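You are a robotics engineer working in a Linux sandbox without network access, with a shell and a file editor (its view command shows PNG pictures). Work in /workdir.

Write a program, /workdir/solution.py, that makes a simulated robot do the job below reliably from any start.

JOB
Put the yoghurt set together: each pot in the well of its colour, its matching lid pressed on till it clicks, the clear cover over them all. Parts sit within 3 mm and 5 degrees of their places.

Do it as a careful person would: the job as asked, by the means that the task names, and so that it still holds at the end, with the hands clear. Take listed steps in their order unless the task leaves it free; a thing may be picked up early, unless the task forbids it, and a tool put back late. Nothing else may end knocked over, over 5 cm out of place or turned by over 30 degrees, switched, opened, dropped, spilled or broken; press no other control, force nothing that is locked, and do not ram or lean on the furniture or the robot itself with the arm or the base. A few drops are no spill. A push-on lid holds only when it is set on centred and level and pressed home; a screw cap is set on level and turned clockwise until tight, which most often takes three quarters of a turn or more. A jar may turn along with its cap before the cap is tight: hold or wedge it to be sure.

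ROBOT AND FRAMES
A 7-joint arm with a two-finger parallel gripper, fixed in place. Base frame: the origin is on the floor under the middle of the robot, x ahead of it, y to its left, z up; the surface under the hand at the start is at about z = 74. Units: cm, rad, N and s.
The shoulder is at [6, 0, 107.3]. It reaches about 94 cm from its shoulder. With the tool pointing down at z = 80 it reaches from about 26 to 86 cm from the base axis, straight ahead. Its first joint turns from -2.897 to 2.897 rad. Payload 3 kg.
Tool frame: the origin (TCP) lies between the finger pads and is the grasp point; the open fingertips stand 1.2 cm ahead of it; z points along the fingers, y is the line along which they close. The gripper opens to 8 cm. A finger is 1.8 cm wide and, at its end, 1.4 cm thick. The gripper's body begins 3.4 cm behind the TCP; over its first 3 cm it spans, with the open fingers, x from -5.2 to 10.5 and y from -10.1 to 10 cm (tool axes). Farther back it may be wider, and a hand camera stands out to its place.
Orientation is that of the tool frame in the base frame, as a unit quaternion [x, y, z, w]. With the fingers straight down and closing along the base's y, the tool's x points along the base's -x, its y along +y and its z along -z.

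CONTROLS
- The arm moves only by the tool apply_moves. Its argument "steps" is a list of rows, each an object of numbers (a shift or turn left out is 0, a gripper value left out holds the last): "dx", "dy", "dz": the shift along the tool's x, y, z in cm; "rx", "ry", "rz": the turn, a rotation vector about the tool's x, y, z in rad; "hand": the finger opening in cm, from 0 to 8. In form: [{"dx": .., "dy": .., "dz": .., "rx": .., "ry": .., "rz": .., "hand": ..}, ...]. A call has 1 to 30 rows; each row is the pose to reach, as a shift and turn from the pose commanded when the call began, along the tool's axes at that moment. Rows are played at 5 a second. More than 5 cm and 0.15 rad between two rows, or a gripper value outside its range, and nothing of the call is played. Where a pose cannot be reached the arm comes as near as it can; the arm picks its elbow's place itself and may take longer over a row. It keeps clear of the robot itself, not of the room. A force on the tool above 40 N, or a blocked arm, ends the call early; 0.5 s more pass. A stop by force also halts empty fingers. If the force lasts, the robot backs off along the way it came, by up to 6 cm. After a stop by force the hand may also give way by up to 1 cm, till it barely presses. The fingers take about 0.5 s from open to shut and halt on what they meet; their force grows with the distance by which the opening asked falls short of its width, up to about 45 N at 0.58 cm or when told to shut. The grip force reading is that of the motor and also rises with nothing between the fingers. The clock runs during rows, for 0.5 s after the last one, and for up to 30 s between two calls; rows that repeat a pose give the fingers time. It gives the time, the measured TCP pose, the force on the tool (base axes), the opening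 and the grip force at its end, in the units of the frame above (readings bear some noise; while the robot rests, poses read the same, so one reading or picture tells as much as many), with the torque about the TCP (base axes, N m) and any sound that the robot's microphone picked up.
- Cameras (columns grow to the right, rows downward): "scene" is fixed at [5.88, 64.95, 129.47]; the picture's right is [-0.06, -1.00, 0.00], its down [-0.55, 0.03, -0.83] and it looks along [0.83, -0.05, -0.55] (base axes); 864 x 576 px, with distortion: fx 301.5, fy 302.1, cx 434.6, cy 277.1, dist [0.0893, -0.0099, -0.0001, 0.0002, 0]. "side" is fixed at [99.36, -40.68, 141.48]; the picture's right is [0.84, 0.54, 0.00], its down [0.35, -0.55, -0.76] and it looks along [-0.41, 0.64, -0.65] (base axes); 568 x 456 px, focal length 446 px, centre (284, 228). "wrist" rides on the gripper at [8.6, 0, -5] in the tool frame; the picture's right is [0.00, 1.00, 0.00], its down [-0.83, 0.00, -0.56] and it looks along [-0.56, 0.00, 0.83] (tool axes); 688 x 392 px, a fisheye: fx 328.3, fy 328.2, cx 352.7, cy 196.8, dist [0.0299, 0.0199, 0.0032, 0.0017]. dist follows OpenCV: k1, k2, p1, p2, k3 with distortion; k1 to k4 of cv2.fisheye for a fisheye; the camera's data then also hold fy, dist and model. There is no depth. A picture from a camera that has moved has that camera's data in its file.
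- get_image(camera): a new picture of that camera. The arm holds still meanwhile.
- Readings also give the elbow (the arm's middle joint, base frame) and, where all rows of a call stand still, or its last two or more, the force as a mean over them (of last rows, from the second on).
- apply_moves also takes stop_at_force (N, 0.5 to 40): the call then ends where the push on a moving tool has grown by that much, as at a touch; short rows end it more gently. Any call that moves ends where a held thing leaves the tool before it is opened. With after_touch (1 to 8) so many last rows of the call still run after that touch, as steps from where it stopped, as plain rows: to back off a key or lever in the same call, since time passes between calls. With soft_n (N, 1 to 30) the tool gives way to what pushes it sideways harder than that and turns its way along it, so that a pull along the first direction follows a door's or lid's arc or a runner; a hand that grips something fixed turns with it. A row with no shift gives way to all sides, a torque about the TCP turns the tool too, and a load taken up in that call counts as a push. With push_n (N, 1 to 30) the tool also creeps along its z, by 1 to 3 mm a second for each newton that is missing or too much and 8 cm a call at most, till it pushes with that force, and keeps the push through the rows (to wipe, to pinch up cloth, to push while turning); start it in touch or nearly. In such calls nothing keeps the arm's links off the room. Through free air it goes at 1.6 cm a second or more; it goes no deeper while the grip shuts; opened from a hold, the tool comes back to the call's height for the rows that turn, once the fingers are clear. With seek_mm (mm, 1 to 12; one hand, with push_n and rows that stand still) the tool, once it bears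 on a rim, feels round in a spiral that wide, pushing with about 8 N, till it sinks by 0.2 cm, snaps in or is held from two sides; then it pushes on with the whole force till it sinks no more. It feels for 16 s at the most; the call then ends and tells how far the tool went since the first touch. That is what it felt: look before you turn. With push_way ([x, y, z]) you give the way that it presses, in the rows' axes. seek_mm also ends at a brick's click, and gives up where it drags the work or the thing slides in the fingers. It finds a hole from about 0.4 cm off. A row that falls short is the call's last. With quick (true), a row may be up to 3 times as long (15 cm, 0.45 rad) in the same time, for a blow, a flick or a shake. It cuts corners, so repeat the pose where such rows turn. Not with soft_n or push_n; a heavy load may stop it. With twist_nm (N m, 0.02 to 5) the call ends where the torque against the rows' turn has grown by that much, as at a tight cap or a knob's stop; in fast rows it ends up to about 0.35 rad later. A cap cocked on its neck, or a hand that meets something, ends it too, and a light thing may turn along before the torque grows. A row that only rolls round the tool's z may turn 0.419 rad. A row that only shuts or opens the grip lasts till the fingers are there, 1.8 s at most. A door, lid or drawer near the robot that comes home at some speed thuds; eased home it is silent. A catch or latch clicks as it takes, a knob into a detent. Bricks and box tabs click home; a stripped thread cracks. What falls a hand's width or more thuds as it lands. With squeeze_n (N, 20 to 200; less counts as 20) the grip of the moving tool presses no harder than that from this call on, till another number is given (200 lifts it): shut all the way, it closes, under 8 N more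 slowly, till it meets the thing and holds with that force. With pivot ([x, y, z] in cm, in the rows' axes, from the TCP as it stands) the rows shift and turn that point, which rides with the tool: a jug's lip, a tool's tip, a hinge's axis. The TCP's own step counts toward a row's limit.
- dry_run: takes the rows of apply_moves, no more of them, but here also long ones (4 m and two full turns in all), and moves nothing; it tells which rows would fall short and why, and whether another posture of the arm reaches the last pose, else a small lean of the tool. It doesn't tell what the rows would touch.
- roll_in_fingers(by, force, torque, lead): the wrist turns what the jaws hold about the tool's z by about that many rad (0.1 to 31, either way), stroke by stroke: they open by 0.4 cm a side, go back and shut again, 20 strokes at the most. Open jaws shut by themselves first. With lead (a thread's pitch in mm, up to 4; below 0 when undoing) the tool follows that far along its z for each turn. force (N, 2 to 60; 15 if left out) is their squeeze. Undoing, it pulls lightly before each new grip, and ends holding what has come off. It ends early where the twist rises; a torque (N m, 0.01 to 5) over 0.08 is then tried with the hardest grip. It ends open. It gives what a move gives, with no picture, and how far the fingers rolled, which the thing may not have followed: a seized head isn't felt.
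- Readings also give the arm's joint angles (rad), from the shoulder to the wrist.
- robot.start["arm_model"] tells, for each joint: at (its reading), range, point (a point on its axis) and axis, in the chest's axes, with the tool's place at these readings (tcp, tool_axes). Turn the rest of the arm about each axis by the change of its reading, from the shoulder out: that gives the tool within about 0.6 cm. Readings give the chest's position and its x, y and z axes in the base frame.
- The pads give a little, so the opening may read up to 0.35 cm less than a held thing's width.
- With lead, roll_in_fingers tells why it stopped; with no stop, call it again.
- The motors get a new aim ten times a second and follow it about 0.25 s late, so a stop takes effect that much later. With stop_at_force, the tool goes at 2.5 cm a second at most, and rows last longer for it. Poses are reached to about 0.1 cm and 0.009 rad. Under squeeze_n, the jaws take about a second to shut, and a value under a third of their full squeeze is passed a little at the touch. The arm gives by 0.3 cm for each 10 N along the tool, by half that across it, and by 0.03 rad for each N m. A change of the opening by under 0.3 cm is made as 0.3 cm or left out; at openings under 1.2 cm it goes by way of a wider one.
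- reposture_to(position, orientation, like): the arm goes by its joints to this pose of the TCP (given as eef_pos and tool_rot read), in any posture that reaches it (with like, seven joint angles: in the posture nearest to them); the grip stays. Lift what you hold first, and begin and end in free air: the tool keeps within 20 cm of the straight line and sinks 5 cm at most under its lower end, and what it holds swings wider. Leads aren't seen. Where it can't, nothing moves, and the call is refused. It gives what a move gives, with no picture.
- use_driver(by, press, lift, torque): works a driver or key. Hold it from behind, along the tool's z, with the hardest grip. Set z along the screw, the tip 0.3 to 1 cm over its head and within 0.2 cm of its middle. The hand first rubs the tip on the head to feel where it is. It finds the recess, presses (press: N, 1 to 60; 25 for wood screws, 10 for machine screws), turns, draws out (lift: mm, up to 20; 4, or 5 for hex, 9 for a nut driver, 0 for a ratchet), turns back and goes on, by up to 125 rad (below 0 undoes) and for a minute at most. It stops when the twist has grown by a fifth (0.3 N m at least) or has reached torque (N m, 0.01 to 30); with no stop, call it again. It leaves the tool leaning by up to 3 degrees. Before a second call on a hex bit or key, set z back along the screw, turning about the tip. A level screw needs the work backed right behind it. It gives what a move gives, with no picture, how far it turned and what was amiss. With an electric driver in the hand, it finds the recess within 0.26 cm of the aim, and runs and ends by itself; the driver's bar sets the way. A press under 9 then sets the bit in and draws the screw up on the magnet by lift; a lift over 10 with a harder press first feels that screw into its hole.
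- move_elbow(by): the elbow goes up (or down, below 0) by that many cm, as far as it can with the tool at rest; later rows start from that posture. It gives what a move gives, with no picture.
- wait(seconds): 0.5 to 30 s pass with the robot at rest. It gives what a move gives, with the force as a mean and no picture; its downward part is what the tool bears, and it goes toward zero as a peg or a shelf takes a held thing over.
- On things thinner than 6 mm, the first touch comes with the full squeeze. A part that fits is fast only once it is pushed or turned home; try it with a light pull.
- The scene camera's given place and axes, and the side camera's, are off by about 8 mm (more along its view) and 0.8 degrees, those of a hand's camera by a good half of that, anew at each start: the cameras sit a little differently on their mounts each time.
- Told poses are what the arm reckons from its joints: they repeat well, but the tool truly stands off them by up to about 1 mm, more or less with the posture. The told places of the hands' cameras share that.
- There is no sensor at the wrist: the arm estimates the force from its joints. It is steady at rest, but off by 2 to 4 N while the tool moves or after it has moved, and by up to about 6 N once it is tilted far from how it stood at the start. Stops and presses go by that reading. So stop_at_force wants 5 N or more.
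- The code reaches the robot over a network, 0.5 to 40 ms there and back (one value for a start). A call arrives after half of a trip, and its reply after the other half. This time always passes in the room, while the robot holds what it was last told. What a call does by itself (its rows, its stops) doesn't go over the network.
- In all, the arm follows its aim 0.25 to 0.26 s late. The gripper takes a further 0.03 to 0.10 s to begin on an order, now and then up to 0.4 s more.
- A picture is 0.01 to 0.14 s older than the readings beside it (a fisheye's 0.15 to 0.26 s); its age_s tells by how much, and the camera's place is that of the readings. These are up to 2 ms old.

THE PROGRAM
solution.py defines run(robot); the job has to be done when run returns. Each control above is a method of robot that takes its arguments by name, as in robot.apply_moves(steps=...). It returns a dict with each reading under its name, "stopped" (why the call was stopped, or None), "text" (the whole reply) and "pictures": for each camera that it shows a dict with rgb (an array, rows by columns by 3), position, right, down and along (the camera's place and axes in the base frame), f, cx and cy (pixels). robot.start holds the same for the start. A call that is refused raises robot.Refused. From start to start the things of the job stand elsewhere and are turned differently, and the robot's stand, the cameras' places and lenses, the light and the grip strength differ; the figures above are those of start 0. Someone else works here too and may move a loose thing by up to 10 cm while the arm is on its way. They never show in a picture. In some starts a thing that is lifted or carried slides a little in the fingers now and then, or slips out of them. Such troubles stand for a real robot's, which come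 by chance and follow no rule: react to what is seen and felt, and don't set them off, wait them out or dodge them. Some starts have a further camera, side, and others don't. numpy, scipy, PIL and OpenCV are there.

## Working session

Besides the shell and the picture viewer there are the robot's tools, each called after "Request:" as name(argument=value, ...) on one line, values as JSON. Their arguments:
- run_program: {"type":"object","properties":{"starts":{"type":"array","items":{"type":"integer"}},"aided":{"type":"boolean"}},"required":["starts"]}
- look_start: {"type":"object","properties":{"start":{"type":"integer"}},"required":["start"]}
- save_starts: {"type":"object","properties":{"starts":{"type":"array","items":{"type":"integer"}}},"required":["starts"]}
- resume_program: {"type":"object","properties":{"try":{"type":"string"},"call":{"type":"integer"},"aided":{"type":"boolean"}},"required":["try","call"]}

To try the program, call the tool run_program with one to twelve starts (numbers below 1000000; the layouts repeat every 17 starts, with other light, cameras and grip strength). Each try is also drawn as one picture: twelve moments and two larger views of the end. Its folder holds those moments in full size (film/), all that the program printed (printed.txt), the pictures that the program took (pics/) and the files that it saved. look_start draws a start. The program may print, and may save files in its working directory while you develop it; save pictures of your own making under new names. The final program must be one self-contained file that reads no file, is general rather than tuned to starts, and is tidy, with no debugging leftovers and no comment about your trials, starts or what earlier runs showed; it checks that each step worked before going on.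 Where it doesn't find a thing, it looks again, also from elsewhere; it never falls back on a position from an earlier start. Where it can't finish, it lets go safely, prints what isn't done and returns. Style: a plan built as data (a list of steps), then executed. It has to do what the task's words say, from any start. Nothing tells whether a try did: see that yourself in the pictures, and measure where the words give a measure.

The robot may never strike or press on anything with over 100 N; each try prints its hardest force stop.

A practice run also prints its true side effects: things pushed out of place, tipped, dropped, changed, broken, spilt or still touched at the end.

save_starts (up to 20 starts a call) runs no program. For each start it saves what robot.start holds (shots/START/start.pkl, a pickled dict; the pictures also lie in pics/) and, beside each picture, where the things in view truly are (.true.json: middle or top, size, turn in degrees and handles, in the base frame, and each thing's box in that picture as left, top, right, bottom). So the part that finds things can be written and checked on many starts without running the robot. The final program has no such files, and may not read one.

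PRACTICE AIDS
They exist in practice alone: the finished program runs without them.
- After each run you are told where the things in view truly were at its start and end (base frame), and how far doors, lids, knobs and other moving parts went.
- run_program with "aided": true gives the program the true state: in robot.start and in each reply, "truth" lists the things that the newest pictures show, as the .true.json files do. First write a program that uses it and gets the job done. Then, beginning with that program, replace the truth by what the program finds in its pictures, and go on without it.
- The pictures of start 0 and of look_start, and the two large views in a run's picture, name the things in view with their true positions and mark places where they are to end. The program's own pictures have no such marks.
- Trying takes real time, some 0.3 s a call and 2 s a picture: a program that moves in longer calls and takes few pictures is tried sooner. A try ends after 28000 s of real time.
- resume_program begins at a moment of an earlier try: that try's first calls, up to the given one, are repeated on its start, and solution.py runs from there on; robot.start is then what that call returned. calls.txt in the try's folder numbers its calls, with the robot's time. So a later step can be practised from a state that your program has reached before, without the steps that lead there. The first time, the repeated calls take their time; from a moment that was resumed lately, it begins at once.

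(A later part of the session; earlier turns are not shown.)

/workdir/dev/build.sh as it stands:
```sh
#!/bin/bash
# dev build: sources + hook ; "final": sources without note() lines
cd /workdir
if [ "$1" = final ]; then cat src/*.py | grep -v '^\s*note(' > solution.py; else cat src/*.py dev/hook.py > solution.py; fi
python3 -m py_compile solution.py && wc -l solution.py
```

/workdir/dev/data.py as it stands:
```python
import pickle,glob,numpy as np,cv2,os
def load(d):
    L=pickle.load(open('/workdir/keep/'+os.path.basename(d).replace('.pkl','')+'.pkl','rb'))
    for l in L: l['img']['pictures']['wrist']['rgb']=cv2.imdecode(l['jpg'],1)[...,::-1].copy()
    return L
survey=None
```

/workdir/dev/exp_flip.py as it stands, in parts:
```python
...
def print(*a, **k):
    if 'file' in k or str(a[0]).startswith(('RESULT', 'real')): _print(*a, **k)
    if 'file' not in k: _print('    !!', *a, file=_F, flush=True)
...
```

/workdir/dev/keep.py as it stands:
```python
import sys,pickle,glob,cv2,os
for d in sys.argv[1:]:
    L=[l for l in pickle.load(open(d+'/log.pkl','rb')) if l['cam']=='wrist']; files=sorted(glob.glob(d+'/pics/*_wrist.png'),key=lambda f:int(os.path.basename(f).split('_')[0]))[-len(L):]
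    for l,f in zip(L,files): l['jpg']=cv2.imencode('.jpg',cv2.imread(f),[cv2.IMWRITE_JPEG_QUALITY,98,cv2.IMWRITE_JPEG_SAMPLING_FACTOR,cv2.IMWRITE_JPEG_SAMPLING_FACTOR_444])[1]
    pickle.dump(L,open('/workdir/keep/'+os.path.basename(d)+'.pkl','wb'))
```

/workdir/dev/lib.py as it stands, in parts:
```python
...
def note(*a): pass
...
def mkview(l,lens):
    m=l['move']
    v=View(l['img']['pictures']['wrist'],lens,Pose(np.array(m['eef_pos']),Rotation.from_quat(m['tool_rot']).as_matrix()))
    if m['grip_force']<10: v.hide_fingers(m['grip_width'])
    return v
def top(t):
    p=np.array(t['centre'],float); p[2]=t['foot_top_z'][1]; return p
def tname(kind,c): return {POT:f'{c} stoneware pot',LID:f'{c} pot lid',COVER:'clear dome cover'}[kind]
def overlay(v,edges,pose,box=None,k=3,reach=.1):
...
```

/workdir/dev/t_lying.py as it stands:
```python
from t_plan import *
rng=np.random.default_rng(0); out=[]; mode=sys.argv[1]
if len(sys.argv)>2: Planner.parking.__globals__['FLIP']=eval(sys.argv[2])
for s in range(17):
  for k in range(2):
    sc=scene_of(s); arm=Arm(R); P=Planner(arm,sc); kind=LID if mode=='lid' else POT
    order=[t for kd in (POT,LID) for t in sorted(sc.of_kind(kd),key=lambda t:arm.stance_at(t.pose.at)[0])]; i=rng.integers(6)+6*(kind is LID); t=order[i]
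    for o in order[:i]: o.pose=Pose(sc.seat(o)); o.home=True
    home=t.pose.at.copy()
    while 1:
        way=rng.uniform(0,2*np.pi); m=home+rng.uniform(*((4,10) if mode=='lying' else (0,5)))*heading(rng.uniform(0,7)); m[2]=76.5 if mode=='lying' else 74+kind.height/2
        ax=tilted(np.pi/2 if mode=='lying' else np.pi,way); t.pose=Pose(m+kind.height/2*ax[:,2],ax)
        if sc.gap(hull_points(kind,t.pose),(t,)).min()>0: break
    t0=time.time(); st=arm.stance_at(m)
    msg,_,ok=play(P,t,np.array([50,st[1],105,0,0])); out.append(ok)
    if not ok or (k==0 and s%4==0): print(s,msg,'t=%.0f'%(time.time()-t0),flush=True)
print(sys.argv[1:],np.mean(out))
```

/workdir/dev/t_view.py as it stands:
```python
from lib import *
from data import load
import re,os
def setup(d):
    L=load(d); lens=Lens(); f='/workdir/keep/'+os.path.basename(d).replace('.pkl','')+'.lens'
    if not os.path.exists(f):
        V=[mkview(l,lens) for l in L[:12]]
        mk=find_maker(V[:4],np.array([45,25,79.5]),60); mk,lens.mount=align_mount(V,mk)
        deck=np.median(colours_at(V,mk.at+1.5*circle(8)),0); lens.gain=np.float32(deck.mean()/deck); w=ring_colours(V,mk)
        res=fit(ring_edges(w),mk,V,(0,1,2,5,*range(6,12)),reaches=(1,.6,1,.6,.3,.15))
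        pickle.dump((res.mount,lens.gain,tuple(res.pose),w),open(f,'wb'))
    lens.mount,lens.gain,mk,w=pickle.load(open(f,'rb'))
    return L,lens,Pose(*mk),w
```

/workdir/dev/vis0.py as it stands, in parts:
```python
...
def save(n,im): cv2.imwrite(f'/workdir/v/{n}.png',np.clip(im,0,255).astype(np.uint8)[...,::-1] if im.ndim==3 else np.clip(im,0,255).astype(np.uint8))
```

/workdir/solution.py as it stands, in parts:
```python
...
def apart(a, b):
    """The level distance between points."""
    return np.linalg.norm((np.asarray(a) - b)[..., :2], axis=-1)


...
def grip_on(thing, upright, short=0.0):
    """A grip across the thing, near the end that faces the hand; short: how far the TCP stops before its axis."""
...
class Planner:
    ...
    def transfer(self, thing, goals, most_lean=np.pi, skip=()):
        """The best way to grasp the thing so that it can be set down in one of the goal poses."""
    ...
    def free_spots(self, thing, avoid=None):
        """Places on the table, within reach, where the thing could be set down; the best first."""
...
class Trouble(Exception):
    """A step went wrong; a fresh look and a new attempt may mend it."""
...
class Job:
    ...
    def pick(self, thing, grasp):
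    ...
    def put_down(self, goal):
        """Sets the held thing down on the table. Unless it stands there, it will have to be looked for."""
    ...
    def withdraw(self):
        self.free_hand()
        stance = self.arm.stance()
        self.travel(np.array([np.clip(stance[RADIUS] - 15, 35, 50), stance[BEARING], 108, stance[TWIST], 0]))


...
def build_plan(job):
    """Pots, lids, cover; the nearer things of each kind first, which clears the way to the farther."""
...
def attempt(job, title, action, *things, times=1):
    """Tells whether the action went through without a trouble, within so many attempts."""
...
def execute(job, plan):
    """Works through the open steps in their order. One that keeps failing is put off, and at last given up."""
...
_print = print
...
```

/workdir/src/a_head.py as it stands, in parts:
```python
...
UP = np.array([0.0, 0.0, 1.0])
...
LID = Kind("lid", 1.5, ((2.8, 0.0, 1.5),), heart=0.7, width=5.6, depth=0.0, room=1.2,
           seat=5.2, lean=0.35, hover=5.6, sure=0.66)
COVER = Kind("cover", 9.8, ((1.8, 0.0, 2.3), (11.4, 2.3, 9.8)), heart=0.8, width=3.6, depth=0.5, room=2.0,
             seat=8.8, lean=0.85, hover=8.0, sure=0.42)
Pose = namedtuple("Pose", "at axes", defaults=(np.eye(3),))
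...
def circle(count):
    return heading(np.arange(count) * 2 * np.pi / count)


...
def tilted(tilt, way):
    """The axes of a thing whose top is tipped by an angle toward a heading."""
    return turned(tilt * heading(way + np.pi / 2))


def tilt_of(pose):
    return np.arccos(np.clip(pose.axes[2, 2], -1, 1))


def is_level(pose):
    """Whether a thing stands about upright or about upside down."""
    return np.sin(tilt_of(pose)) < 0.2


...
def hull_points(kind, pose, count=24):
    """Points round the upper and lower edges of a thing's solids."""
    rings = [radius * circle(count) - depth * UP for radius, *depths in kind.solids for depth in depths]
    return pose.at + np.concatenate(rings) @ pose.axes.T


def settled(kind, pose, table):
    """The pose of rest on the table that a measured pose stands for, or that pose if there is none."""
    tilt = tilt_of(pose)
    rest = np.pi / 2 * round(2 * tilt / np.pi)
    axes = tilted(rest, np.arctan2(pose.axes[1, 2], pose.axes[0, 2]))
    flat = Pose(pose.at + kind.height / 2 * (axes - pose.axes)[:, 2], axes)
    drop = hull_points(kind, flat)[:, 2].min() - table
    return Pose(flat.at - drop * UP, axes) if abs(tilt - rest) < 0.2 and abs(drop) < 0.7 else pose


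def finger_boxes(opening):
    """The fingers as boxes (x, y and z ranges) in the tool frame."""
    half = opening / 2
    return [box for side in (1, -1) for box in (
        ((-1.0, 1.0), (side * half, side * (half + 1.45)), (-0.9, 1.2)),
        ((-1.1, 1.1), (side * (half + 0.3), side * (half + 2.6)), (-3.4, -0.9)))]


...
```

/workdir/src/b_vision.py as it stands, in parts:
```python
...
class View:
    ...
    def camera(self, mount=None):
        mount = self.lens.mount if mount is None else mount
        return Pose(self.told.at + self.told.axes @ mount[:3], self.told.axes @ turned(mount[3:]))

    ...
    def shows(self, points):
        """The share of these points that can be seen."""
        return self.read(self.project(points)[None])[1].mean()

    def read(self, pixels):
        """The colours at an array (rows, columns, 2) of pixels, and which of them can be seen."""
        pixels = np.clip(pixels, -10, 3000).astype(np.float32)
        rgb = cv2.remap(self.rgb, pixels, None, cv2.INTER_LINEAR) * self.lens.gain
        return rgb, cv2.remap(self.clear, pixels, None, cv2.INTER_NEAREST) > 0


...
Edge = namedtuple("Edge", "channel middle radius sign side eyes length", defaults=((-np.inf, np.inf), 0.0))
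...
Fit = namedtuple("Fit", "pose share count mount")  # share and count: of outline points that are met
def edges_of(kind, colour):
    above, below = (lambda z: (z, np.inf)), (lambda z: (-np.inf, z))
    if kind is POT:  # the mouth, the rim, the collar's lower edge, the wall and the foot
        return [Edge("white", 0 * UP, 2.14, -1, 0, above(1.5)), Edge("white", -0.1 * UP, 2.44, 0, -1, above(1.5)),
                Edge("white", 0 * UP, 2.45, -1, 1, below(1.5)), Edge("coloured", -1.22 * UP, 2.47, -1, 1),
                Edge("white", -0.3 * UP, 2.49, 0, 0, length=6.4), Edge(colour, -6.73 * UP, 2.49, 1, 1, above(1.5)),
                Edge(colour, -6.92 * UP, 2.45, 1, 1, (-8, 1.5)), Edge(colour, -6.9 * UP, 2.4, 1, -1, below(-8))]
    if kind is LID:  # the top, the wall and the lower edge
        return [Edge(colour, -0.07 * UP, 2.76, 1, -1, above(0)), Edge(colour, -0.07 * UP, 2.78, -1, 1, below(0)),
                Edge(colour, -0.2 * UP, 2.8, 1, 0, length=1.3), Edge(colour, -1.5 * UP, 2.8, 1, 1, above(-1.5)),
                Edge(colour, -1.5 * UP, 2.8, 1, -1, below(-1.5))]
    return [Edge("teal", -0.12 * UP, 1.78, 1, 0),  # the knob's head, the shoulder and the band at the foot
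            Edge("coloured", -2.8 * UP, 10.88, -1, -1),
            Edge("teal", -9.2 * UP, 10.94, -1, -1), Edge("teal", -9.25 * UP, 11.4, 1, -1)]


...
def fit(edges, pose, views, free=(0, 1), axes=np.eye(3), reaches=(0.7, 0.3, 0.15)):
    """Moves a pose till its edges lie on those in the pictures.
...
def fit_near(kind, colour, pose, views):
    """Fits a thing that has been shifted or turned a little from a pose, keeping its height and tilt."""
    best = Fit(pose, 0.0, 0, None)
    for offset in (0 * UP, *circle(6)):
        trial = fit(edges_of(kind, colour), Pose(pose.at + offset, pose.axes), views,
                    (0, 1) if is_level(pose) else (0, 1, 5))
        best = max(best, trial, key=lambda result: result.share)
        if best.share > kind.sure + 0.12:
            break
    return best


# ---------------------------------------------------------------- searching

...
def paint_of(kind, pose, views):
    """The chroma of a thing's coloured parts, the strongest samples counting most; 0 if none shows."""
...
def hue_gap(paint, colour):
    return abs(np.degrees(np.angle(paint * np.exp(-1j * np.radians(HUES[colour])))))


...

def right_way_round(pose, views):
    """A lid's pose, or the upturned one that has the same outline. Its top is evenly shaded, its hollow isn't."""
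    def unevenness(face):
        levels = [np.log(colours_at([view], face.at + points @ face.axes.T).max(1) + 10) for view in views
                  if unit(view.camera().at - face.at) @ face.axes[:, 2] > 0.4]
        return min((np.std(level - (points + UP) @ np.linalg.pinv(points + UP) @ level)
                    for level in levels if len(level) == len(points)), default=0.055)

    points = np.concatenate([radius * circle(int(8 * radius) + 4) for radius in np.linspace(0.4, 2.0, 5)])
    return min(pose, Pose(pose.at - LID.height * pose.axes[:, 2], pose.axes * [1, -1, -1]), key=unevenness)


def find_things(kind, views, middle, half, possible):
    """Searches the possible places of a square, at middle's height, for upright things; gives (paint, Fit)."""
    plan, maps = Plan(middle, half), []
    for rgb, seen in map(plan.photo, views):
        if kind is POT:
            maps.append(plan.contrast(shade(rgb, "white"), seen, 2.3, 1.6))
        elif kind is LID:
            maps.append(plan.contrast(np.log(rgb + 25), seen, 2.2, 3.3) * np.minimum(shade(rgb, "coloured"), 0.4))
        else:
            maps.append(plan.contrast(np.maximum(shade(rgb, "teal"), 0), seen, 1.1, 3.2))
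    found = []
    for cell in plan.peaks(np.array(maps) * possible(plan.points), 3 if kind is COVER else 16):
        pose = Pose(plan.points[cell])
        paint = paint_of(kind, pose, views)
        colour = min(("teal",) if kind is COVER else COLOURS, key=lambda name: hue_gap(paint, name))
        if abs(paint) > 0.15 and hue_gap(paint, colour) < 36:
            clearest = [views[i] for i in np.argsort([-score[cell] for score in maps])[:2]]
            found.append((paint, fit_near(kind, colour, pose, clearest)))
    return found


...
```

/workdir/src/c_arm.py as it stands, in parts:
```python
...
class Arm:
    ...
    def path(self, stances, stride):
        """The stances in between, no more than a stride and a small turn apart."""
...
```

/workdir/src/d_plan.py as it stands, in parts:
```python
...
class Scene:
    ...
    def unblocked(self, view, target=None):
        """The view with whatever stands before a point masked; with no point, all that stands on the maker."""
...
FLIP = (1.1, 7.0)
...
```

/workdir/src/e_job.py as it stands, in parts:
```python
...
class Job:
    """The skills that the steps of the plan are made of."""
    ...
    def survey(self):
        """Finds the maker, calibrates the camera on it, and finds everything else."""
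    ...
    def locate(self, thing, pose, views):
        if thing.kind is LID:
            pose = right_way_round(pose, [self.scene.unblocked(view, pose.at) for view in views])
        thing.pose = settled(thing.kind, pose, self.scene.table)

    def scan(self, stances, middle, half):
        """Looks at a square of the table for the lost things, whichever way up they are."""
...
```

```bash
cd /workdir && python3 - <<'E'
import re
a=open('src/a_head.py').read()
i=a.index('def settled('); j=a.index('def finger_boxes')
a=a[:i]+'''def with_tilt(kind, pose, tilt):
    """A thing's pose after it has been tipped about its middle till it has this tilt."""
    axes = tilted(tilt, np.arctan2(pose.axes[1, 2], pose.axes[0, 2]))
    return Pose(pose.at + kind.height / 2 * (axes - pose.axes)[:, 2], axes)


'''+a[j:]
open('src/a_head.py','w').write(a)
b=open('src/b_vision.py').read()
b=b.replace('''    if kind is LID:  # the top, the wall and the lower edge
''','''    if kind is LID:  # the top, the wall, the lower edge and the hollow
''').replace('''                Edge(colour, -1.5 * UP, 2.8, 1, -1, below(-1.5))]''','''                Edge("white", -1.5 * UP, 2.5, -1, 0, below(-1.5))]''')
i=b.index('def right_way_round'); j=b.index('def find_things')
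b=b[:i]+'''def settled(kind, colour, pose, views, table):
    """The likeliest of the poses with about the same outline as this one.

    A pose of rest needn't fit as well as a leaning one, nor a lid's hollow as well as its plain top.
    """
    edges, options = edges_of(kind, colour), []
    for tilt, favour in ((tilt_of(pose), 0), (tilt_of(pose) - np.pi, 0), (0, 0.08), (np.pi / 2, 0.08), (np.pi, 0.08)):
        start = with_tilt(kind, pose, tilt)
        free = (0, 1) if is_level(start) else (0, 1, 5)
        trial = fit(edges, start, views, (*free, 2))
        drop = hull_points(kind, trial.pose)[:, 2].min() - table
        if favour and abs(drop) < 0.9:
            trial, favour = fit(edges, Pose(trial.pose.at - drop * UP, trial.pose.axes), views, free), 2 * favour
        options.append((trial.share + favour + 0.1 * (kind is LID and np.cos(tilt) < -0.1), trial.pose))
    return max(options, key=lambda option: option[0])[1]


'''+b[j:]
open('src/b_vision.py','w').write(b)
e=open('src/e_job.py').read()
e=e.replace('''        if thing.kind is LID:
            pose = right_way_round(pose, [self.scene.unblocked(view, pose.at) for view in views])
        thing.pose = settled(thing.kind, pose, self.scene.table)
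''','''        outline = hull_points(thing.kind, pose)
        clear = sorted((self.scene.unblocked(view, pose.at) for view in views),
                       key=lambda view: np.linalg.norm(view.camera().at - pose.at) / (view.shows(outline) + 0.01))
        thing.pose = settled(thing.kind, thing.colour, pose, clear[:3], self.scene.table)
''')
open('src/e_job.py','w').write(e)
E
cd dev; time python3 t_scan.py ../keep/016_start*.pkl; cat t_survey.py
```

```text
64 green pot 0: found 0 e=0.14 s=0.83 ; green pot 0: found 0 e=0.11 s=0.89 ; red pot 90: lying 90 e=0.12 s=0.71 ; yellow pot 0: found 0 e=0.13 s=0.86 ; purple lid 180: found 180 e=0.15 s=0.85 ; red lid 180: found 180 e=0.14 s=0.86 ; blue lid 180: lying 180 e=0.16 s=0.92 ; purple lid 180: lying 180 e=0.17 s=0.89 ; green lid 180: lying 180 e=0.17 s=0.93 ; blue lid 180: lying 180 e=0.15 s=0.96 ; green lid 180: lying 180 e=0.19 s=0.94 
65 orange lid 180: lying 180 e=0.09 s=0.92 ; purple lid 180: lying 180 e=0.08 s=0.96 ; yellow lid 180: found 180 e=0.08 s=0.85 ; red lid 180: lying 180 e=0.10 s=0.95 ; blue lid 180: lying 180 e=0.10 s=0.98 ; green lid 180: lying 180 e=0.13 s=0.93 
67 purple lid 180: lying 180 e=0.12 s=0.92 ; purple lid 180: lying 180 e=0.11 s=0.82 ; blue lid 180: lying 180 e=0.12 s=0.88 ; orange lid 180: lying 180 e=0.14 s=0.90 ; green lid 180: lying 180 e=0.13 s=0.94 ; yellow lid 180: found 180 e=0.16 s=0.84 
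70 red lid 180: lying 180 e=0.12 s=0.95 ; blue lid 180: lying 180 e=0.18 s=0.95 ; green lid 180: lying 180 e=0.11 s=0.99 ; yellow lid 180: found 180 e=0.12 s=0.93 ; orange lid 180: lying 180 e=0.17 s=0.96 ; purple lid 0: found 0 e=0.21 s=0.99 
71 red lid 180: lying 180 e=0.05 s=0.64 ; blue lid 180: lying 180 e=0.12 s=0.97 ; green lid 180: lying 180 e=0.10 s=0.97 
75 cover 0: found 0 e=0.11 s=0.63 ; yellow lid 180: lying 180 e=0.05 s=0.80 ; orange lid 180: lying 180 e=0.04 s=0.91 ; red lid 180: lying 180 e=0.05 s=0.91 ; blue lid 180: lying 180 e=0.09 s=0.96 ; purple lid 180: lying 180 e=0.06 s=0.97 ; green lid 180: lying 180 e=0.08 s=0.97 
from lib import *
for s in map(int,sys.argv[1:]):
    L,T=survey(s); lens=Lens(); V=[mkview(l,lens) for l in L]; t0=time.time()
    mk=find_maker(V[:4],np.array([45,25,79.5]),60)
    w=np.median(colours_at(V,mk.at+1.5*circle(8)),0); lens.gain=np.float32(w.mean()/w)
    cols=ring_colours(V,mk)
    f=fit(ring_edges(cols),mk,V,free=(0,1,5,6,7,8,9,10,11)+((2,) if s>17 else ()),reaches=(1.0,.6,.3,.15)); lens.mount=f.mount; t2=time.time()
    pickle.dump((lens.mount,lens.gain,f.pose.at,f.pose.axes,cols),open(f'/workdir/dev/cal{s}.pkl','wb'))
    msg=['mk %s %.2f'%((f.pose.at-top(T['yoghurt maker'])).round(2),f.share)]
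    pl,tb=map_table(V,f.pose.at-5.5*UP); lf=find_leaflet(pl,tb,np.arctan2(mk.at[1],mk.at[0]-6))
    t=T['leaflet']; n=heading(np.radians(t['yaw']+90)); e=lf.axes.T@(lf.at-(np.array(t['centre'])-9.65*n))
    msg.append('leaf %s %.1f'%(e[:2].round(1),np.degrees(np.arcsin(np.cross(n,lf.axes[:,0])[2]))))
    for kind in (POT,LID,COVER):
        cs=COLOURS if kind is not COVER else ('teal',)
        F=find_things(kind,V[:8],f.pose.at+(kind.height-5.5)*UP,70)
        good={}
        for p,g in F:
            c=min(cs,key=lambda c:apart(g.pose.at,top(T[tname(kind,c)]))); e=apart(g.pose.at,top(T[tname(kind,c)]))
            if e<1: good[c]=1
            if e<1 and (e>.3 or g.share<(.7 if kind is LID else .6) or hue_gap(p,c)>10 and c in('red','orange','yellow') or abs(p)<.3): msg.append(f'{c} {kind.name} e={e:.2f} sh={g.share:.2f} gap={hue_gap(p,c):.0f} sat={abs(p):.2f}')
            if e>=1 and g.share>(.6 if kind is LID else .45): msg.append(f'FALSE {kind.name} {g.pose.at[:2].round()} sh={g.share:.2f} n={g.count} sat={abs(p):.2f} '+min(T,key=lambda n:apart(g.pose.at,np.array(T[n]['centre'])))[:9])
        msg+=[f'MISSING {c} {kind.name}' for c in cs if c not in good]
    print(s,'; '.join(msg),'t %.0f'%(time.time()-t0))
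real	1m23.883s
user	1m23.914s
sys	0m0.156s
```

```bash
cd /workdir && python3 - <<'E'
b=open('src/b_vision.py').read()
b=b.replace('''    return max(options, key=lambda option: option[0])[1]
''','''    note("options", np.array([option[0] for option in options]))
    return max(options, key=lambda option: option[0])[1]
''')
open('src/b_vision.py','w').write(b)
E
cd dev; cat > t_sv.py <<'E'
from t_view import *
from t_plan import R
G=Job.scan.__globals__
for d in sys.argv[1:]:
    L=load(d); job=Job(R); it=iter(L); log=[]; G['note']=lambda *a:log.append(a); t0=time.time()
    job.tour=lambda s,f=0:[mkview(next(it),job.lens) for _ in s]; job.search=lambda:None
    job.survey(); T={t['name']:t for l in L[:12] for t in l['img'].get('truth') or ()}; msg=[]
    for t in job.scene.things:
        if t.pose is None: msg.append(f'{t} MISSING'); continue
        e=np.linalg.norm(t.pose.at-top(T[tname(t.kind,t.colour)])) if T else 0
        if e>.35 or tilt_of(t.pose)>.01: msg.append(f'{t} e={e:.2f} tilt={tilt_of(t.pose):.1f}')
    m={}
    for a,b in zip(log,log[1:]):
        if a[0]=='options': m.setdefault(b[1].kind.name,[]).append(a[1][2]-max(a[1][[1,3,4]]))
    print(os.path.basename(d),msg,{k:round(float(min(v)),2) for k,v in m.items()},'t=%.0f'%(time.time()-t0))
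E
python3 t_sv.py ../keep/016*.pkl
```

```text
016_start64.pkl [] {'cover': 0.47, 'pot': 0.25, 'lid': 0.23} t=7
016_start65.pkl [] {'cover': 0.48, 'pot': 0.22, 'lid': 0.3} t=7
016_start67.pkl [] {'cover': 0.46, 'pot': 0.21, 'lid': 0.26} t=6
016_start70.pkl [] {'cover': 0.66, 'pot': 0.34, 'lid': 0.28} t=7
016_start71.pkl [] {'cover': 0.55, 'pot': 0.26, 'lid': 0.21} t=7
016_start75.pkl ['cover MISSING'] {'pot': 0.26, 'lid': 0.2} t=6
```

```bash
cd /workdir/dev; cat > t.py <<'E'
from t_view import *
L,lens,mk,w=setup('016_start75'); V=[mkview(l,lens) for l in L[:8]]
T={t['name']:t for l in L[:12] for t in l['img']['truth']}; p=top(T['clear dome cover']); print(p,lens.gain)
for paint,r in find_things(COVER,V,[*mk.at[:2],83.8],70,lambda p:1): print(r.pose.at,r.share,r.count,abs(paint),hue_gap(paint,'teal'))
print(paint_of(COVER,Pose(p),V))
ims=[]
for v in V:
    r=fit_near(COVER,'teal',Pose(p),[v]); print(v.shows(hull_points(COVER,Pose(p))),r.share,r.count,r.pose.at-p); ims.append(overlay(v,edges_of(COVER,'teal'),Pose(p),k=1))
save('a',np.vstack([np.hstack(ims[i:i+2]) for i in (0,2,4,6)]))
E
python3 t.py
```

```text
[94.6 18.8 83.8] [1.003 1.003 0.994]
[93.655 18.33  83.8  ] 0.41075794621026895 168 0.3115205511208011 2.837719236692943
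(-0.23508775863522202-0.018887424844269078j)
0.0 0.0 0 [0. 0. 0.]
1.0 0.6433566433566433 92 [-0.386 -0.014  0.   ]
1.0 0.6644736842105263 101 [-0.044  0.035  0.   ]
0.84375 0.7358490566037735 78 [0.008 0.102 0.   ]
1.0 0.628140703517588 125 [-0.259 -0.165  0.   ]
1.0 0.6826923076923077 142 [-0.214 -0.093  0.   ]
1.0 0.6954022988505747 121 [-0.198  0.054  0.   ]
0.0 0.0 0 [0. 0. 0.]
```

```bash
cd /workdir && python3 - <<'E'
b=open('src/b_vision.py').read()
old=b[b.index('    best = Fit(pose, 0.0, 0, None)\n    for offset in'):b.index('# ---------------------------------------------------------------- searching')]
new='''    best, free = Fit(pose, 0.0, 0, None), (0, 1) if is_level(pose) else (0, 1, 5)
    for _ in range(2):
        for start in [Pose(best.pose.at + offset, best.pose.axes) for offset in (0 * UP, *circle(6))]:
            best = max(best, fit(edges_of(kind, colour), start, views, free), key=lambda result: result.share)
            if best.share > kind.sure + 0.12:
                return best
    return best


'''
b=b.replace(old,new)
open('src/b_vision.py','w').write(b)
E
cd dev; python3 t_sv.py ../keep/016*7?.pkl; python3 t_lying.py lying; python3 t_lying.py pot
```

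```text
016_start70.pkl [] {'cover': 0.66, 'pot': 0.34, 'lid': 0.28} t=8
016_start71.pkl [] {'cover': 0.55, 'pot': 0.26, 'lid': 0.21} t=8
016_start75.pkl [] {'cover': 0.44, 'pot': 0.26, 'lid': 0.2} t=7
0  [green pot r=95 STUCK] t=3
1  [green pot r=92 STUCK] t=3
4  [red pot r=54 park m=1.6,1.8 [ 0.2 -0.3]->[58.2  1.1  1.3]] t=1
5  [green pot r=92 STUCK] t=3
8  [yellow pot r=37 park m=1.8,1.7 [1.5 0.8]->[40.8  1.4 -0.8]] t=1
10  [red pot r=46 STUCK] t=5
12  [orange pot r=60 park m=1.6,1.8 END[ 0.7 -0.2]->[56.3  0.2  0. ]] [orange pot r=56 park m=1.8,1.7 [1.8 0.8]->[49.2  2.  -0.8]] t=2
16  [yellow pot r=64 park m=1.7,1.8 END[-1.9  0.2]->[51.2 -1.6  0. ]] [yellow pot r=55 park m=1.6,1.7 [-0.   0.8]->[51.2  1.3 -0.8]] t=2
['lying'] 0.8823529411764706
0  [green pot r=90 park m=1.3,1.8 [-0.1 -0.8]->[74.2  1.5  0.8]] [green pot r=74 park m=1.7,1.7 [-1.6  0.8]->[74.3 -0.6 -0.8]] t=1
2  [red pot r=69 STUCK] t=6
4  [green pot r=72 park m=1.6,1.7 [ 1.  -0.8]->[58.4  0.7  0.8]] [green pot r=55 park m=1.6,1.8 [ 0.7 -0.5]->[49.2  0.9  1.1]] t=2
5  [blue pot r=50 park m=1.8,1.8 [0.1 0. ]->[50.   0.2  0. ]] [red pot r=50 STUCK] t=14
5  [green pot r=90 STUCK] t=4
6  [green pot r=92 STUCK] t=3
8  [purple pot r=70 park m=1.5,1.8 [ 1.  -0.8]->[61.1  0.8  0.8]] [purple pot r=58 park m=1.7,1.8 [ 0.8 -0.5]->[57.5  0.9  1.1]] t=2
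8  [red pot r=41 STUCK] t=7
12  [yellow pot r=69 park m=1.8,1.8 [-0.6 -0.7]->[64.7 -1.3  0.9]] [yellow pot r=63 park m=1.8,1.7 [1.8 0.8]->[62.1  1.8 -0.8]] t=2
16  [orange pot r=38 park m=0.2,1.5 [-1.7  1.5]->[37.5 -0.7 -0.1]] [orange pot r=42 park m=1.5,1.6 [ 2.5 -0.5]->[68.3  1.6  1.1]] t=7
['pot'] 0.8529411764705882
```

```bash
cd /workdir && cat > dev/exp_flip.py <<'E'

# ======== lid turning experiment (development only) ========
_out = []
def print(*a, **k):
    if 'file' in k or str(a[0]).startswith(('RESULT', 'real', 'VERDICT')): _print(*a, **k)
    elif 'file' not in k: _out.append(str(a[0]).split(':')[-1][:30])
    if 'file' not in k: _print('    !!', *a, file=_F, flush=True)
def _run(robot):
    global FLIP, grips_for
    job = Job(robot); job.survey(); sc = job.scene; P = job.planner
    plan = build_plan(job); execute(job, plan[:6]); _grips = grips_for; locate = job.locate
    def spy(thing, pose, views):
        locate(thing, pose, views)
        if thing.kind is LID: _out.append('%d/%d' % (robot.seen[thing.colour + ' pot lid']['tilt'], round(np.degrees(tilt_of(thing.pose)))) + '@%.0f' % apart(thing.pose.at, thing.last.at))
    job.locate = spy
    for i, step in enumerate(plan[6:12]):
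        lid = step.thing; _out.clear(); FLIP = ((1.1, 7.0), (1.62, 2.85))[i % 2]
        try:
            grips_for = lambda thing: [(grip_on(thing, -.5), 0.6)]
            poses = [Pose(s + 5.8 * UP + .75 * a[:, 2], a) for s in P.free_spots(lid) for a in (tilted(1.95, w) for w in np.arange(12) * np.pi / 6)]
            tr = P.transfer(lid, poses); grips_for = _grips
            if tr.merit < .3: raise Trouble('no plan')
            job.pick(lid, tr.start); job.put_down(tr.goal)
        except (Trouble, robot.Refused) as e:
            _out.append(str(e)); attempt(job, 'free', job.free_hand)
        ok = attempt(job, 'seat', job.seat, lid, times=2); attempt(job, 'free', job.free_hand)
        print('RESULT', 'AB'[i % 2], lid.colour, *_out, ok)
    execute(job, plan[12:]); job.withdraw()
E
dev/build.sh && cat dev/exp_flip.py >> solution.py
```

```text
1494 solution.py
```

Request:
run_program(starts=[64,65,67,70,71,75], aided=true)

```text
start 64: the program ran to its end; ended at 627 s after 314 calls; force stops 0; side effects: none; picture: runs/017_start64/film.png
truly, at the start (base frame, cm): yoghurt maker middle [71.8, 16.5, 76.7], turned -50.0 degrees; red stoneware pot middle [45.7, 36.2, 77.5], turned -77.0 degrees; orange stoneware pot middle [55.3, 41.2, 77.5], turned -175.0 degrees; yellow stoneware pot middle [55.0, 29.7, 77.5], turned 110.0 degrees; green stoneware pot middle [29.3, 37.4, 77.5], turned 7.0 degrees; blue stoneware pot middle [67.1, 59.0, 77.5], turned 13.0 degrees; purple stoneware pot middle [59.6, 65.3, 77.5], turned -132.0 degrees; clear dome cover middle [91.9, -11.4, 78.9], turned 127.0 degrees; red pot lid middle [52.2, 8.9, 74.7], turned 12.0 degrees; orange pot lid middle [62.6, 46.5, 74.7], turned -96.0 degrees; yellow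 pot lid middle [37.6, 47.6, 74.7], turned -17.0 degrees; green pot lid middle [75.4, -22.1, 74.7], turned -48.0 degrees; blue pot lid middle [61.2, -4.3, 74.7], turned 172.0 degrees; purple pot lid middle [45.9, 23.9, 74.7], turned -156.0 degrees
truly, at the end (base frame, cm): yoghurt maker middle [71.8, 16.5, 76.7], turned -50.0 degrees; red stoneware pot middle [64.8, 15.3, 80.8], turned -104.0 degrees; orange stoneware pot middle [69.5, 9.7, 80.8], turned 177.0 degrees; yellow stoneware pot middle [76.6, 11.0, 80.8], turned 75.0 degrees; green stoneware pot middle [79.1, 17.7, 80.8], turned -38.0 degrees; blue stoneware pot middle [74.4, 23.3, 80.8], turned -41.0 degrees; purple stoneware pot middle [67.3, 22.0, 80.8], turned 116.0 degrees; clear dome cover middle [91.9, -11.4, 78.9], turned 127.0 degrees; red pot lid middle [64.8, 15.3, 84.0], turned 34.0 degrees; orange pot lid middle [69.5, 9.7, 84.0], turned 160.0 degrees; yellow pot lid middle [35.8, 42.8, 74.7], turned 92.0 degrees; green pot lid middle [79.1, 17.7, 84.0], turned 23.0 degrees; blue pot lid middle [48.0, 16.0, 74.7], turned -163.0 degrees; purple pot lid middle [67.3, 22.0, 84.0], turned 152.0 degrees
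RESULT A purple 180/180@2 0/0@3 True
RESULT B red something has been moved 0/0@9 True
RESULT A blue 180/180@2  something has been moved 180/180@0  something has been moved False
RESULT B yellow 180/180@0 180/180@2  something has been moved 180/180@0  something has been moved False
RESULT A green something has been moved 180/180@0 True
RESULT B orange 180/180@2 90/90@1 0/0@0 True
real 1291 s, cpu 62 s, calls 313, pictures 95
VERDICT [('yellow pot lid', [-31.37, 20.78, -9.3], 180), ('blue pot lid', [-16.71, 0.75, -9.3], 180), ('cover', [20.1, -27.9, -4.5], 0)]

start 65: the program ran to its end; ended at 962 s after 462 calls; force stops 0; side effects: none; picture: runs/017_start65/film.png
truly, at the start (base frame, cm): yoghurt maker middle [72.3, 6.0, 76.7], turned -54.0 degrees; red stoneware pot middle [51.5, 5.3, 77.5], turned -111.0 degrees; orange stoneware pot middle [56.0, 54.8, 77.5], turned -130.0 degrees; yellow stoneware pot middle [63.3, 49.5, 77.5], turned -4.0 degrees; green stoneware pot middle [46.1, 16.4, 77.5], turned 87.0 degrees; blue stoneware pot middle [64.8, 35.3, 77.5], turned 109.0 degrees; purple stoneware pot middle [33.6, 37.7, 77.5], turned -158.0 degrees; clear dome cover middle [87.0, -15.3, 78.9], turned -50.0 degrees; red pot lid middle [61.5, -8.5, 74.7], turned -132.0 degrees; orange pot lid middle [38.3, 22.4, 74.7], turned -29.0 degrees; yellow pot lid middle [54.7, 21.5, 74.7], turned 157.0 degrees; green pot lid middle [71.1, -24.4, 74.7], turned -73.0 degrees; blue pot lid middle [63.4, -17.4, 74.7], turned -159.0 degrees; purple pot lid middle [45.4, 30.9, 74.7], turned -27.0 degrees
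truly, at the end (base frame, cm): yoghurt maker middle [72.3, 6.0, 76.7], turned -54.0 degrees; red stoneware pot middle [65.3, 5.3, 80.8], turned -113.0 degrees; orange stoneware pot middle [69.4, -0.5, 80.8], turned -178.0 degrees; yellow stoneware pot middle [76.5, 0.1, 80.8], turned 32.0 degrees; green stoneware pot middle [79.6, 6.8, 80.8], turned 70.0 degrees; blue stoneware pot middle [75.4, 12.5, 80.8], turned 31.0 degrees; purple stoneware pot middle [68.2, 11.9, 80.8], turned 106.0 degrees; clear dome cover middle [72.5, 5.9, 83.4], turned -34.0 degrees; red pot lid middle [65.3, 5.3, 84.0], turned -142.0 degrees; orange pot lid middle [69.4, -0.5, 84.0], turned 145.0 degrees; yellow pot lid middle [76.5, 0.1, 84.0], turned 44.0 degrees; green pot lid middle [79.6, 6.8, 84.0], turned 162.0 degrees; blue pot lid middle [75.4, 12.5, 84.0], turned -121.0 degrees; purple pot lid middle [68.2, 11.9, 84.0], turned -171.0 degrees
RESULT A orange 180/180@1 0/0@3 True
RESULT B purple 180/180@1 90/90@1 0/0@1 True
RESULT A yellow 180/180@2 0/0@3 True
RESULT B red 180/180@1 90/90@0  something has been moved 90/90@0 0/0@1 True
RESULT A blue 180/180@1 0/0@3 True
RESULT B green 180/180@1 90/90@0 0/0@1 True
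real 2091 s, cpu 89 s, calls 461, pictures 131
VERDICT ok

start 67: the program ran to its end; ended at 1010 s after 488 calls; force stops 0; side effects: none; picture: runs/017_start67/film.png
truly, at the start (base frame, cm): yoghurt maker middle [52.9, 46.7, 76.7], turned 173.0 degrees; red stoneware pot middle [5.8, 45.4, 77.5], turned 36.0 degrees; orange stoneware pot middle [22.3, 34.4, 77.5], turned 142.0 degrees; yellow stoneware pot middle [2.7, 65.5, 77.5], turned -116.0 degrees; green stoneware pot middle [30.4, 57.3, 77.5], turned 100.0 degrees; blue stoneware pot middle [27.7, 47.2, 77.5], turned -83.0 degrees; purple stoneware pot middle [26.9, 76.0, 77.5], turned -49.0 degrees; clear dome cover middle [84.1, 42.3, 78.9], turned -18.0 degrees; red pot lid middle [46.7, 28.7, 74.7], turned 81.0 degrees; orange pot lid middle [15.3, 58.3, 74.7], turned 20.0 degrees; yellow pot lid middle [35.2, 69.8, 74.7], turned -113.0 degrees; green pot lid middle [74.2, 25.7, 74.7], turned -104.0 degrees; blue pot lid middle [55.1, 26.8, 74.7], turned -76.0 degrees; purple pot lid middle [32.9, 33.1, 74.7], turned -105.0 degrees
truly, at the end (base frame, cm): yoghurt maker middle [52.9, 46.7, 76.7], turned 173.0 degrees; red stoneware pot middle [57.2, 52.5, 80.8], turned -9.0 degrees; orange stoneware pot middle [50.0, 53.3, 80.8], turned 128.0 degrees; yellow stoneware pot middle [45.8, 47.5, 80.8], turned 74.0 degrees; green stoneware pot middle [48.7, 40.9, 80.8], turned 77.0 degrees; blue stoneware pot middle [55.8, 40.1, 80.8], turned -99.0 degrees; purple stoneware pot middle [60.1, 45.8, 80.8], turned -78.0 degrees; clear dome cover middle [52.8, 46.7, 83.4], turned -1.0 degrees; red pot lid middle [57.2, 52.5, 84.0], turned -142.0 degrees; orange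 pot lid middle [50.0, 53.3, 84.0], turned 170.0 degrees; yellow pot lid middle [45.8, 47.5, 84.0], turned -144.0 degrees; green pot lid middle [48.7, 40.9, 84.0], turned -150.0 degrees; blue pot lid middle [55.8, 40.1, 84.0], turned -61.0 degrees; purple pot lid middle [60.1, 45.8, 84.0], turned -79.0 degrees
RESULT A purple 180/180@2 0/0@3 True
RESULT B red 180/180@2 90/90@2 180/180@0 90/90@1 0/0@0 True
RESULT A blue 180/180@2 0/0@2 True
RESULT B orange 180/180@2 90/90@0 0/0@1 True
RESULT A green 180/180@2 0/0@3 True
RESULT B yellow 180/180@2 90/90@0 0/0@1 True
real 2168 s, cpu 95 s, calls 487, pictures 137
VERDICT ok

start 70: the program ran to its end; ended at 1129 s after 543 calls; force stops 0; side effects: none; picture: runs/017_start70/film.png
truly, at the start (base frame, cm): yoghurt maker middle [44.6, 36.6, 76.7], turned -49.0 degrees; red stoneware pot middle [30.7, 62.9, 77.5], turned 8.0 degrees; orange stoneware pot middle [22.5, 72.2, 77.5], turned -29.0 degrees; yellow stoneware pot middle [9.7, 71.5, 77.5], turned 152.0 degrees; green stoneware pot middle [20.0, 82.4, 77.5], turned 171.0 degrees; blue stoneware pot middle [39.7, 59.4, 77.5], turned 131.0 degrees; purple stoneware pot middle [61.7, 43.1, 77.5], turned -13.0 degrees; clear dome cover middle [65.6, 14.4, 78.9], turned -59.0 degrees; red pot lid middle [35.5, 19.9, 74.7], turned 32.0 degrees; orange pot lid middle [16.6, 57.5, 74.7], turned 85.0 degrees; yellow pot lid middle [26.0, 52.8, 74.7], turned -65.0 degrees; green pot lid middle [55.7, -2.9, 74.7], turned -62.0 degrees; blue pot lid middle [47.8, 3.8, 74.7], turned -3.0 degrees; purple pot lid middle [37.1, 71.0, 74.7], turned -174.0 degrees
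truly, at the end (base frame, cm): yoghurt maker middle [44.6, 36.6, 76.7], turned -49.0 degrees; red stoneware pot middle [37.5, 35.3, 80.8], turned -13.0 degrees; orange stoneware pot middle [42.3, 29.9, 80.8], turned -27.0 degrees; yellow stoneware pot middle [49.3, 31.1, 80.8], turned 58.0 degrees; green stoneware pot middle [51.7, 38.0, 80.8], turned -177.0 degrees; blue stoneware pot middle [47.0, 43.3, 80.8], turned 116.0 degrees; purple stoneware pot middle [39.9, 42.2, 80.8], turned -4.0 degrees; clear dome cover middle [65.6, 14.4, 78.9], turned -59.0 degrees; red pot lid middle [37.5, 35.3, 84.0], turned 92.0 degrees; orange pot lid middle [42.3, 29.9, 84.0], turned -100.0 degrees; yellow pot lid middle [11.3, 71.7, 76.8], turned -89.0 degrees; green pot lid middle [51.7, 38.0, 84.0], turned 55.0 degrees; blue pot lid middle [24.9, 41.2, 74.7], turned -119.0 degrees; purple pot lid middle [30.4, 69.8, 74.7], turned -27.0 degrees
RESULT A red 180/180@2 0/0@4 True
RESULT B blue 180/180@2  something has been moved 180/180@0 90/90@2 180/180@1 90/90@1 0/0@1  something has been moved False
RESULT A green 180/180@1 0/0@3 True
RESULT B yellow 180/180@2  something has been moved 180/180@0 90/90@2  something has been moved False
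RESULT A orange 180/180@2 90/90@2 0/0@3 True
RESULT B purple 180/180@2  something has been moved 180/180@0  something has been moved False
real 2337 s, cpu 170 s, calls 542, pictures 172
VERDICT [('yellow pot lid', [-28.58, 29.67, -7.2], 90), ('blue pot lid', [-12.89, 2.26, -9.3], 0), ('purple pot lid', [-12.83, 26.13, -9.3], 180), ('cover', [21.0, -22.2, -4.5], 0)]

start 71: the program crashed; ended at 816 s after 409 calls; force stops 1, the hardest at 40 N; side effects: none; picture: runs/017_start71/film.png
truly, at the start (base frame, cm): yoghurt maker middle [51.2, 9.0, 76.7], turned -89.0 degrees; red stoneware pot middle [27.9, 24.1, 77.5], turned 91.0 degrees; orange stoneware pot middle [61.3, 37.1, 77.5], turned 147.0 degrees; yellow stoneware pot middle [36.0, 55.2, 77.5], turned -91.0 degrees; green stoneware pot middle [44.2, 55.0, 77.5], turned 31.0 degrees; blue stoneware pot middle [52.6, 33.4, 77.5], turned 2.0 degrees; purple stoneware pot middle [38.8, 35.7, 77.5], turned -82.0 degrees; clear dome cover middle [62.7, -18.2, 78.9], turned -156.0 degrees; red pot lid middle [34.5, -5.6, 74.7], turned 173.0 degrees; orange pot lid middle [78.0, 44.3, 74.7], turned 119.0 degrees; yellow pot lid middle [32.0, 8.3, 74.7], turned 81.0 degrees; green pot lid middle [50.8, -40.3, 74.7], turned 68.0 degrees; blue pot lid middle [44.7, -28.5, 74.7], turned -41.0 degrees; purple pot lid middle [38.9, 26.8, 74.7], turned 37.0 degrees
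truly, at the end (base frame, cm): yoghurt maker middle [51.2, 9.0, 76.7], turned -89.0 degrees; red stoneware pot middle [45.0, 12.6, 80.8], turned 62.0 degrees; orange stoneware pot middle [45.1, 5.4, 80.8], turned 86.0 degrees; yellow stoneware pot middle [51.4, 1.8, 80.8], turned -149.0 degrees; green stoneware pot middle [57.6, 5.5, 80.8], turned -70.0 degrees; blue stoneware pot middle [57.5, 12.8, 80.8], turned -26.0 degrees; purple stoneware pot middle [51.1, 16.3, 80.8], turned -109.0 degrees; clear dome cover middle [62.7, -18.2, 78.9], turned -156.0 degrees; red pot lid middle [54.0, 35.9, 74.7], turned -46.0 degrees; orange pot lid middle [78.0, 44.3, 74.7], turned 119.0 degrees; yellow pot lid middle [51.4, 1.8, 84.0], turned 54.0 degrees; green pot lid middle [42.9, -7.8, 74.7], turned 135.0 degrees; blue pot lid middle [44.2, -27.1, 76.8], turned 0.0 degrees; purple pot lid middle [51.1, 16.3, 84.0], turned -75.0 degrees; leaflet middle [84.6, 4.6, 87.3], turned -78.0 degrees
RESULT A yellow no plan True
RESULT B red 180/180@1 90/90@2 180/0@1  the red lid doesn't go home  the red lid doesn't go home False
RESULT A purple 180/180@0 180/180@1 0/0@2 True
RESULT B blue 180/180@2 90/90@1 0/0@0 0/0@0 0/0@0  the blue lid doesn't come to  0/0@0 0/0@0 0/0@0 0/0@0 0/0@0  the blue lid doesn't come to  False
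real 1717 s, cpu 103 s, calls 408, pictures 117
VERDICT [('red pot lid', [2.93, 19.7, -9.3], 180), ('orange pot lid', [23.31, 29.0, -9.3], 0), ('green pot lid', [-4.81, -10.5, -9.3], 0), ('blue pot lid', [-7.13, -28.9, -7.2], 90), ('cover', [11.5, -27.2, -4.5], 0)]
Traceback (most recent call last):
  File "solution.py", line 1483, in run
    try: _run(r)
         ~~~~^^^
  File "solution.py", line 1515, in _run
    tr = P.transfer(lid, poses); grips_for = _grips
  File "solution.py", line 915, in transfer
    start = self.best_grasp(thing, [thing.pose], grip, skip)
  File "solution.py", line 887, in best_grasp
    stances = np.concatenate([self.stances_round(pose, grip) for pose in poses])
                              ~~~~~~~~~~~~~~~~~~^^^^^^^^^^^^
  File "solution.py", line 865, in stances_round
    arm, tilt, upright = self.arm, tilt_of(pose), upright_lean(grip)
                                   ~~~~~~~^^^^^^
  File "solution.py", line 104, in tilt_of
    return np.arccos(np.clip(pose.axes[2, 2], -1, 1))
                             ^^^^^^^^^
AttributeError: 'NoneType' object has no attribute 'axes'

start 75: the program ran to its end; ended at 1080 s after 535 calls; force stops 0; side effects: none; picture: runs/017_start75/film.png
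truly, at the start (base frame, cm): yoghurt maker middle [61.0, 37.8, 76.7], turned -28.0 degrees; red stoneware pot middle [25.3, 62.1, 77.5], turned 45.0 degrees; orange stoneware pot middle [38.7, 50.7, 77.5], turned 39.0 degrees; yellow stoneware pot middle [20.0, 47.5, 77.5], turned -101.0 degrees; green stoneware pot middle [32.8, 68.9, 77.5], turned -79.0 degrees; blue stoneware pot middle [37.4, 42.2, 77.5], turned -32.0 degrees; purple stoneware pot middle [26.9, 41.5, 77.5], turned -169.0 degrees; clear dome cover middle [94.6, 18.8, 78.9], turned 134.0 degrees; red pot lid middle [54.1, 17.9, 74.7], turned -28.0 degrees; orange pot lid middle [47.8, 24.4, 74.7], turned -35.0 degrees; yellow pot lid middle [37.8, 31.6, 74.7], turned 51.0 degrees; green pot lid middle [85.0, -1.4, 74.7], turned -147.0 degrees; blue pot lid middle [71.5, 19.1, 74.7], turned -15.0 degrees; purple pot lid middle [51.0, 56.1, 74.7], turned -146.0 degrees
truly, at the end (base frame, cm): yoghurt maker middle [61.0, 37.8, 76.7], turned -28.0 degrees; red stoneware pot middle [54.9, 34.0, 80.8], turned -57.0 degrees; orange stoneware pot middle [61.2, 30.6, 80.8], turned 34.0 degrees; yellow stoneware pot middle [67.4, 34.4, 80.8], turned -145.0 degrees; green stoneware pot middle [67.2, 41.6, 80.8], turned -114.0 degrees; blue stoneware pot middle [60.9, 45.1, 80.8], turned -45.0 degrees; purple stoneware pot middle [54.7, 41.3, 80.8], turned 168.0 degrees; clear dome cover middle [94.6, 18.8, 78.9], turned 134.0 degrees; red pot lid middle [54.9, 34.0, 84.0], turned 58.0 degrees; orange pot lid middle [38.2, 33.2, 76.8], turned 60.0 degrees; yellow pot lid middle [67.4, 34.4, 84.0], turned 65.0 degrees; green pot lid middle [67.2, 41.6, 84.0], turned -51.0 degrees; blue pot lid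 middle [60.9, 45.1, 84.0], turned -22.0 degrees; purple pot lid middle [54.7, 41.3, 84.0], turned 89.0 degrees
RESULT A yellow 180/180@2 0/0@3 True
RESULT B orange 180/180@1  the orange lid doesn't stay i 180/180@0 180/180@1 180/180@1 90/0@21  something has been moved False
RESULT A red 180/180@2 90/90@22 0/0@3 True
RESULT B blue 180/180@2 90/90@0 0/0@1 True
RESULT A purple 180/180@1 180/180@5 0/0@3 True
RESULT B green 180/180@2 90/90@0 0/0@1 True
real 2338 s, cpu 115 s, calls 534, pictures 158
VERDICT [('orange pot lid', [-15.6, -4.35, -7.2], 90), ('cover', [33.6, -19.0, -4.5], 0)]
```

```bash
cd /workdir && python3 dev/keep.py runs/017_* ; grep -n -B8 '!!' runs/017_start64/moves.txt | grep -v apply | cut -c1-170 | head -70
```

```text
269-    # touch [0.05, 0.01, 0.14] [1.2, 0.8, 0.6] 
271-    # press 20.00 [67.32, 22.08, 84.78] [0.5, 0.0, 1.2] snap
274-148 picture 42
275-    TRUE purple pot lid [67.3, 21.9, 89.6] -> [67.3, 22.0, 84.0] tilt 0
276-    # seated purple lid 0.86 81 [0.07, -0.02, 0.0]
277:    !! RESULT A purple 180/180@2 0/0@3 True
--
309-    # touch [0.03, -0.02, 0.13] [1.0, -0.5, 0.6] 
311-    # press 20.00 [64.83, 15.26, 84.81] [0.8, -0.8, 1.5] snap
314-169 picture 49
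315-    TRUE red pot lid [64.9, 15.2, 89.6] -> [64.8, 15.3, 84.0] tilt 0
316-    # seated red lid 0.91 86 [0.1, 0.05, 0.0]
317:    !! RESULT B red something has been moved 0/0@9 True
--
339-185 picture 54
340-    # options [0.93, 1.03, 1.06, 0.46, 1.19]
341-    # found blue lid [48.02, 16.06, 75.62] 0.91 1.92 3.14
342-    # take blue lid blue lid 1.39 [44.92, 0.36, 75.95, 1.32, -0.49] [48.16, 15.87, 81.46]
344-187 picture 55
345-    # check blue lid True 0.50 65 [-0.01, -0.15, 0.0]
346:    !! seat: something has been moved
--
353-194 picture 58
354-    # options [0.94, 0.99, 1.01, 0.42, 1.17]
355-    # found blue lid [48.05, 16.09, 75.62] 0.85 2.15 3.14
356-    # take blue lid blue lid 1.39 [44.94, 0.36, 75.95, 1.32, -0.49] [48.16, 15.87, 81.46]
358-196 picture 59
359-    # check blue lid True 0.55 72 [-0.01, -0.16, 0.0]
360:    !! seat: something has been moved
361:    !! RESULT A blue 180/180@2  something has been moved 180/180@0  something has been moved False
--
386-    # found blue lid [48.09, 16.04, 75.62] 0.84 1.87 3.14
387-    # fallen yellow [35.97, 43.04, 74.92] 0.29700598 0.93 65 [35.98, 42.51, 75.27]
388-    # options [0.86, 0.71, 1.01, 0.57, 1.18]
389-    # lying yellow lid [35.75, 42.67, 74.12] 3.14 0.93
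390-    # take yellow lid yellow lid 1.56 [52.0, 0.96, 75.95, 0.91, -0.49] [36.2, 41.3, 76.93]
392-215 picture 65
393-    # check yellow lid True 0.56 73 [0.06, -0.16, 0.0]
394:    !! seat: something has been moved
--
402-223 picture 68
403-    # check blue lid False 0.96 48 [-0.03, 0.03, 0.0]
404-    # options [0.91, 1.01, 1.05, 0.38, 1.14]
405-    # found yellow lid [35.86, 42.86, 75.62] 0.95 2.89 3.14
406-    # take yellow lid yellow lid 1.56 [52.03, 0.96, 75.95, 0.91, -0.49] [36.2, 42.8, 76.93]
408-225 picture 69
409-    # check yellow lid True 0.53 70 [0.02, -0.17, 0.0]
410:    !! seat: something has been moved
411:    !! RESULT B yellow 180/180@0 180/180@2  something has been moved 180/180@0  something has been moved False
--
443-    # touch [0.02, 0.0, 0.11] [0.9, -0.7, 1.8] 
445-    # press 20.00 [79.04, 17.88, 85.03] [-2.0, -1.4, 2.3] snap
448-248 picture 76
449-    TRUE green pot lid [78.9, 17.7, 89.5] -> [79.1, 17.7, 84.0] tilt 0
450-    # seated green lid 0.85 82 [0.05, 0.06, 0.0]
451:    !! RESULT A green something has been moved 180/180@0 True
--
555-    # touch [0.04, -0.0, 0.16] [0.7, 0.1, 2.4] 
557-    # press 20.00 [69.45, 9.76, 84.87] [1.3, 0.8, 0.3] snap
560-312 picture 94
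561-    TRUE orange pot lid [69.7, 9.6, 89.6] -> [69.5, 9.7, 84.0] tilt 0
562-    # seated orange lid 0.89 83 [0.06, 0.04, 0.0]
563:    !! RESULT B orange 180/180@2 90/90@1 0/0@0 True
565:    !! real 1291 s, cpu 62 s, calls 313, pictures 95
566-314 picture 95
567:    !! VERDICT [('yellow pot lid', [-31.37, 20.78, -9.3], 180), ('blue pot lid', [-16.71, 0.75, -9.3], 180), ('cover', [20.1, -27.9, -4.5], 0)]
```

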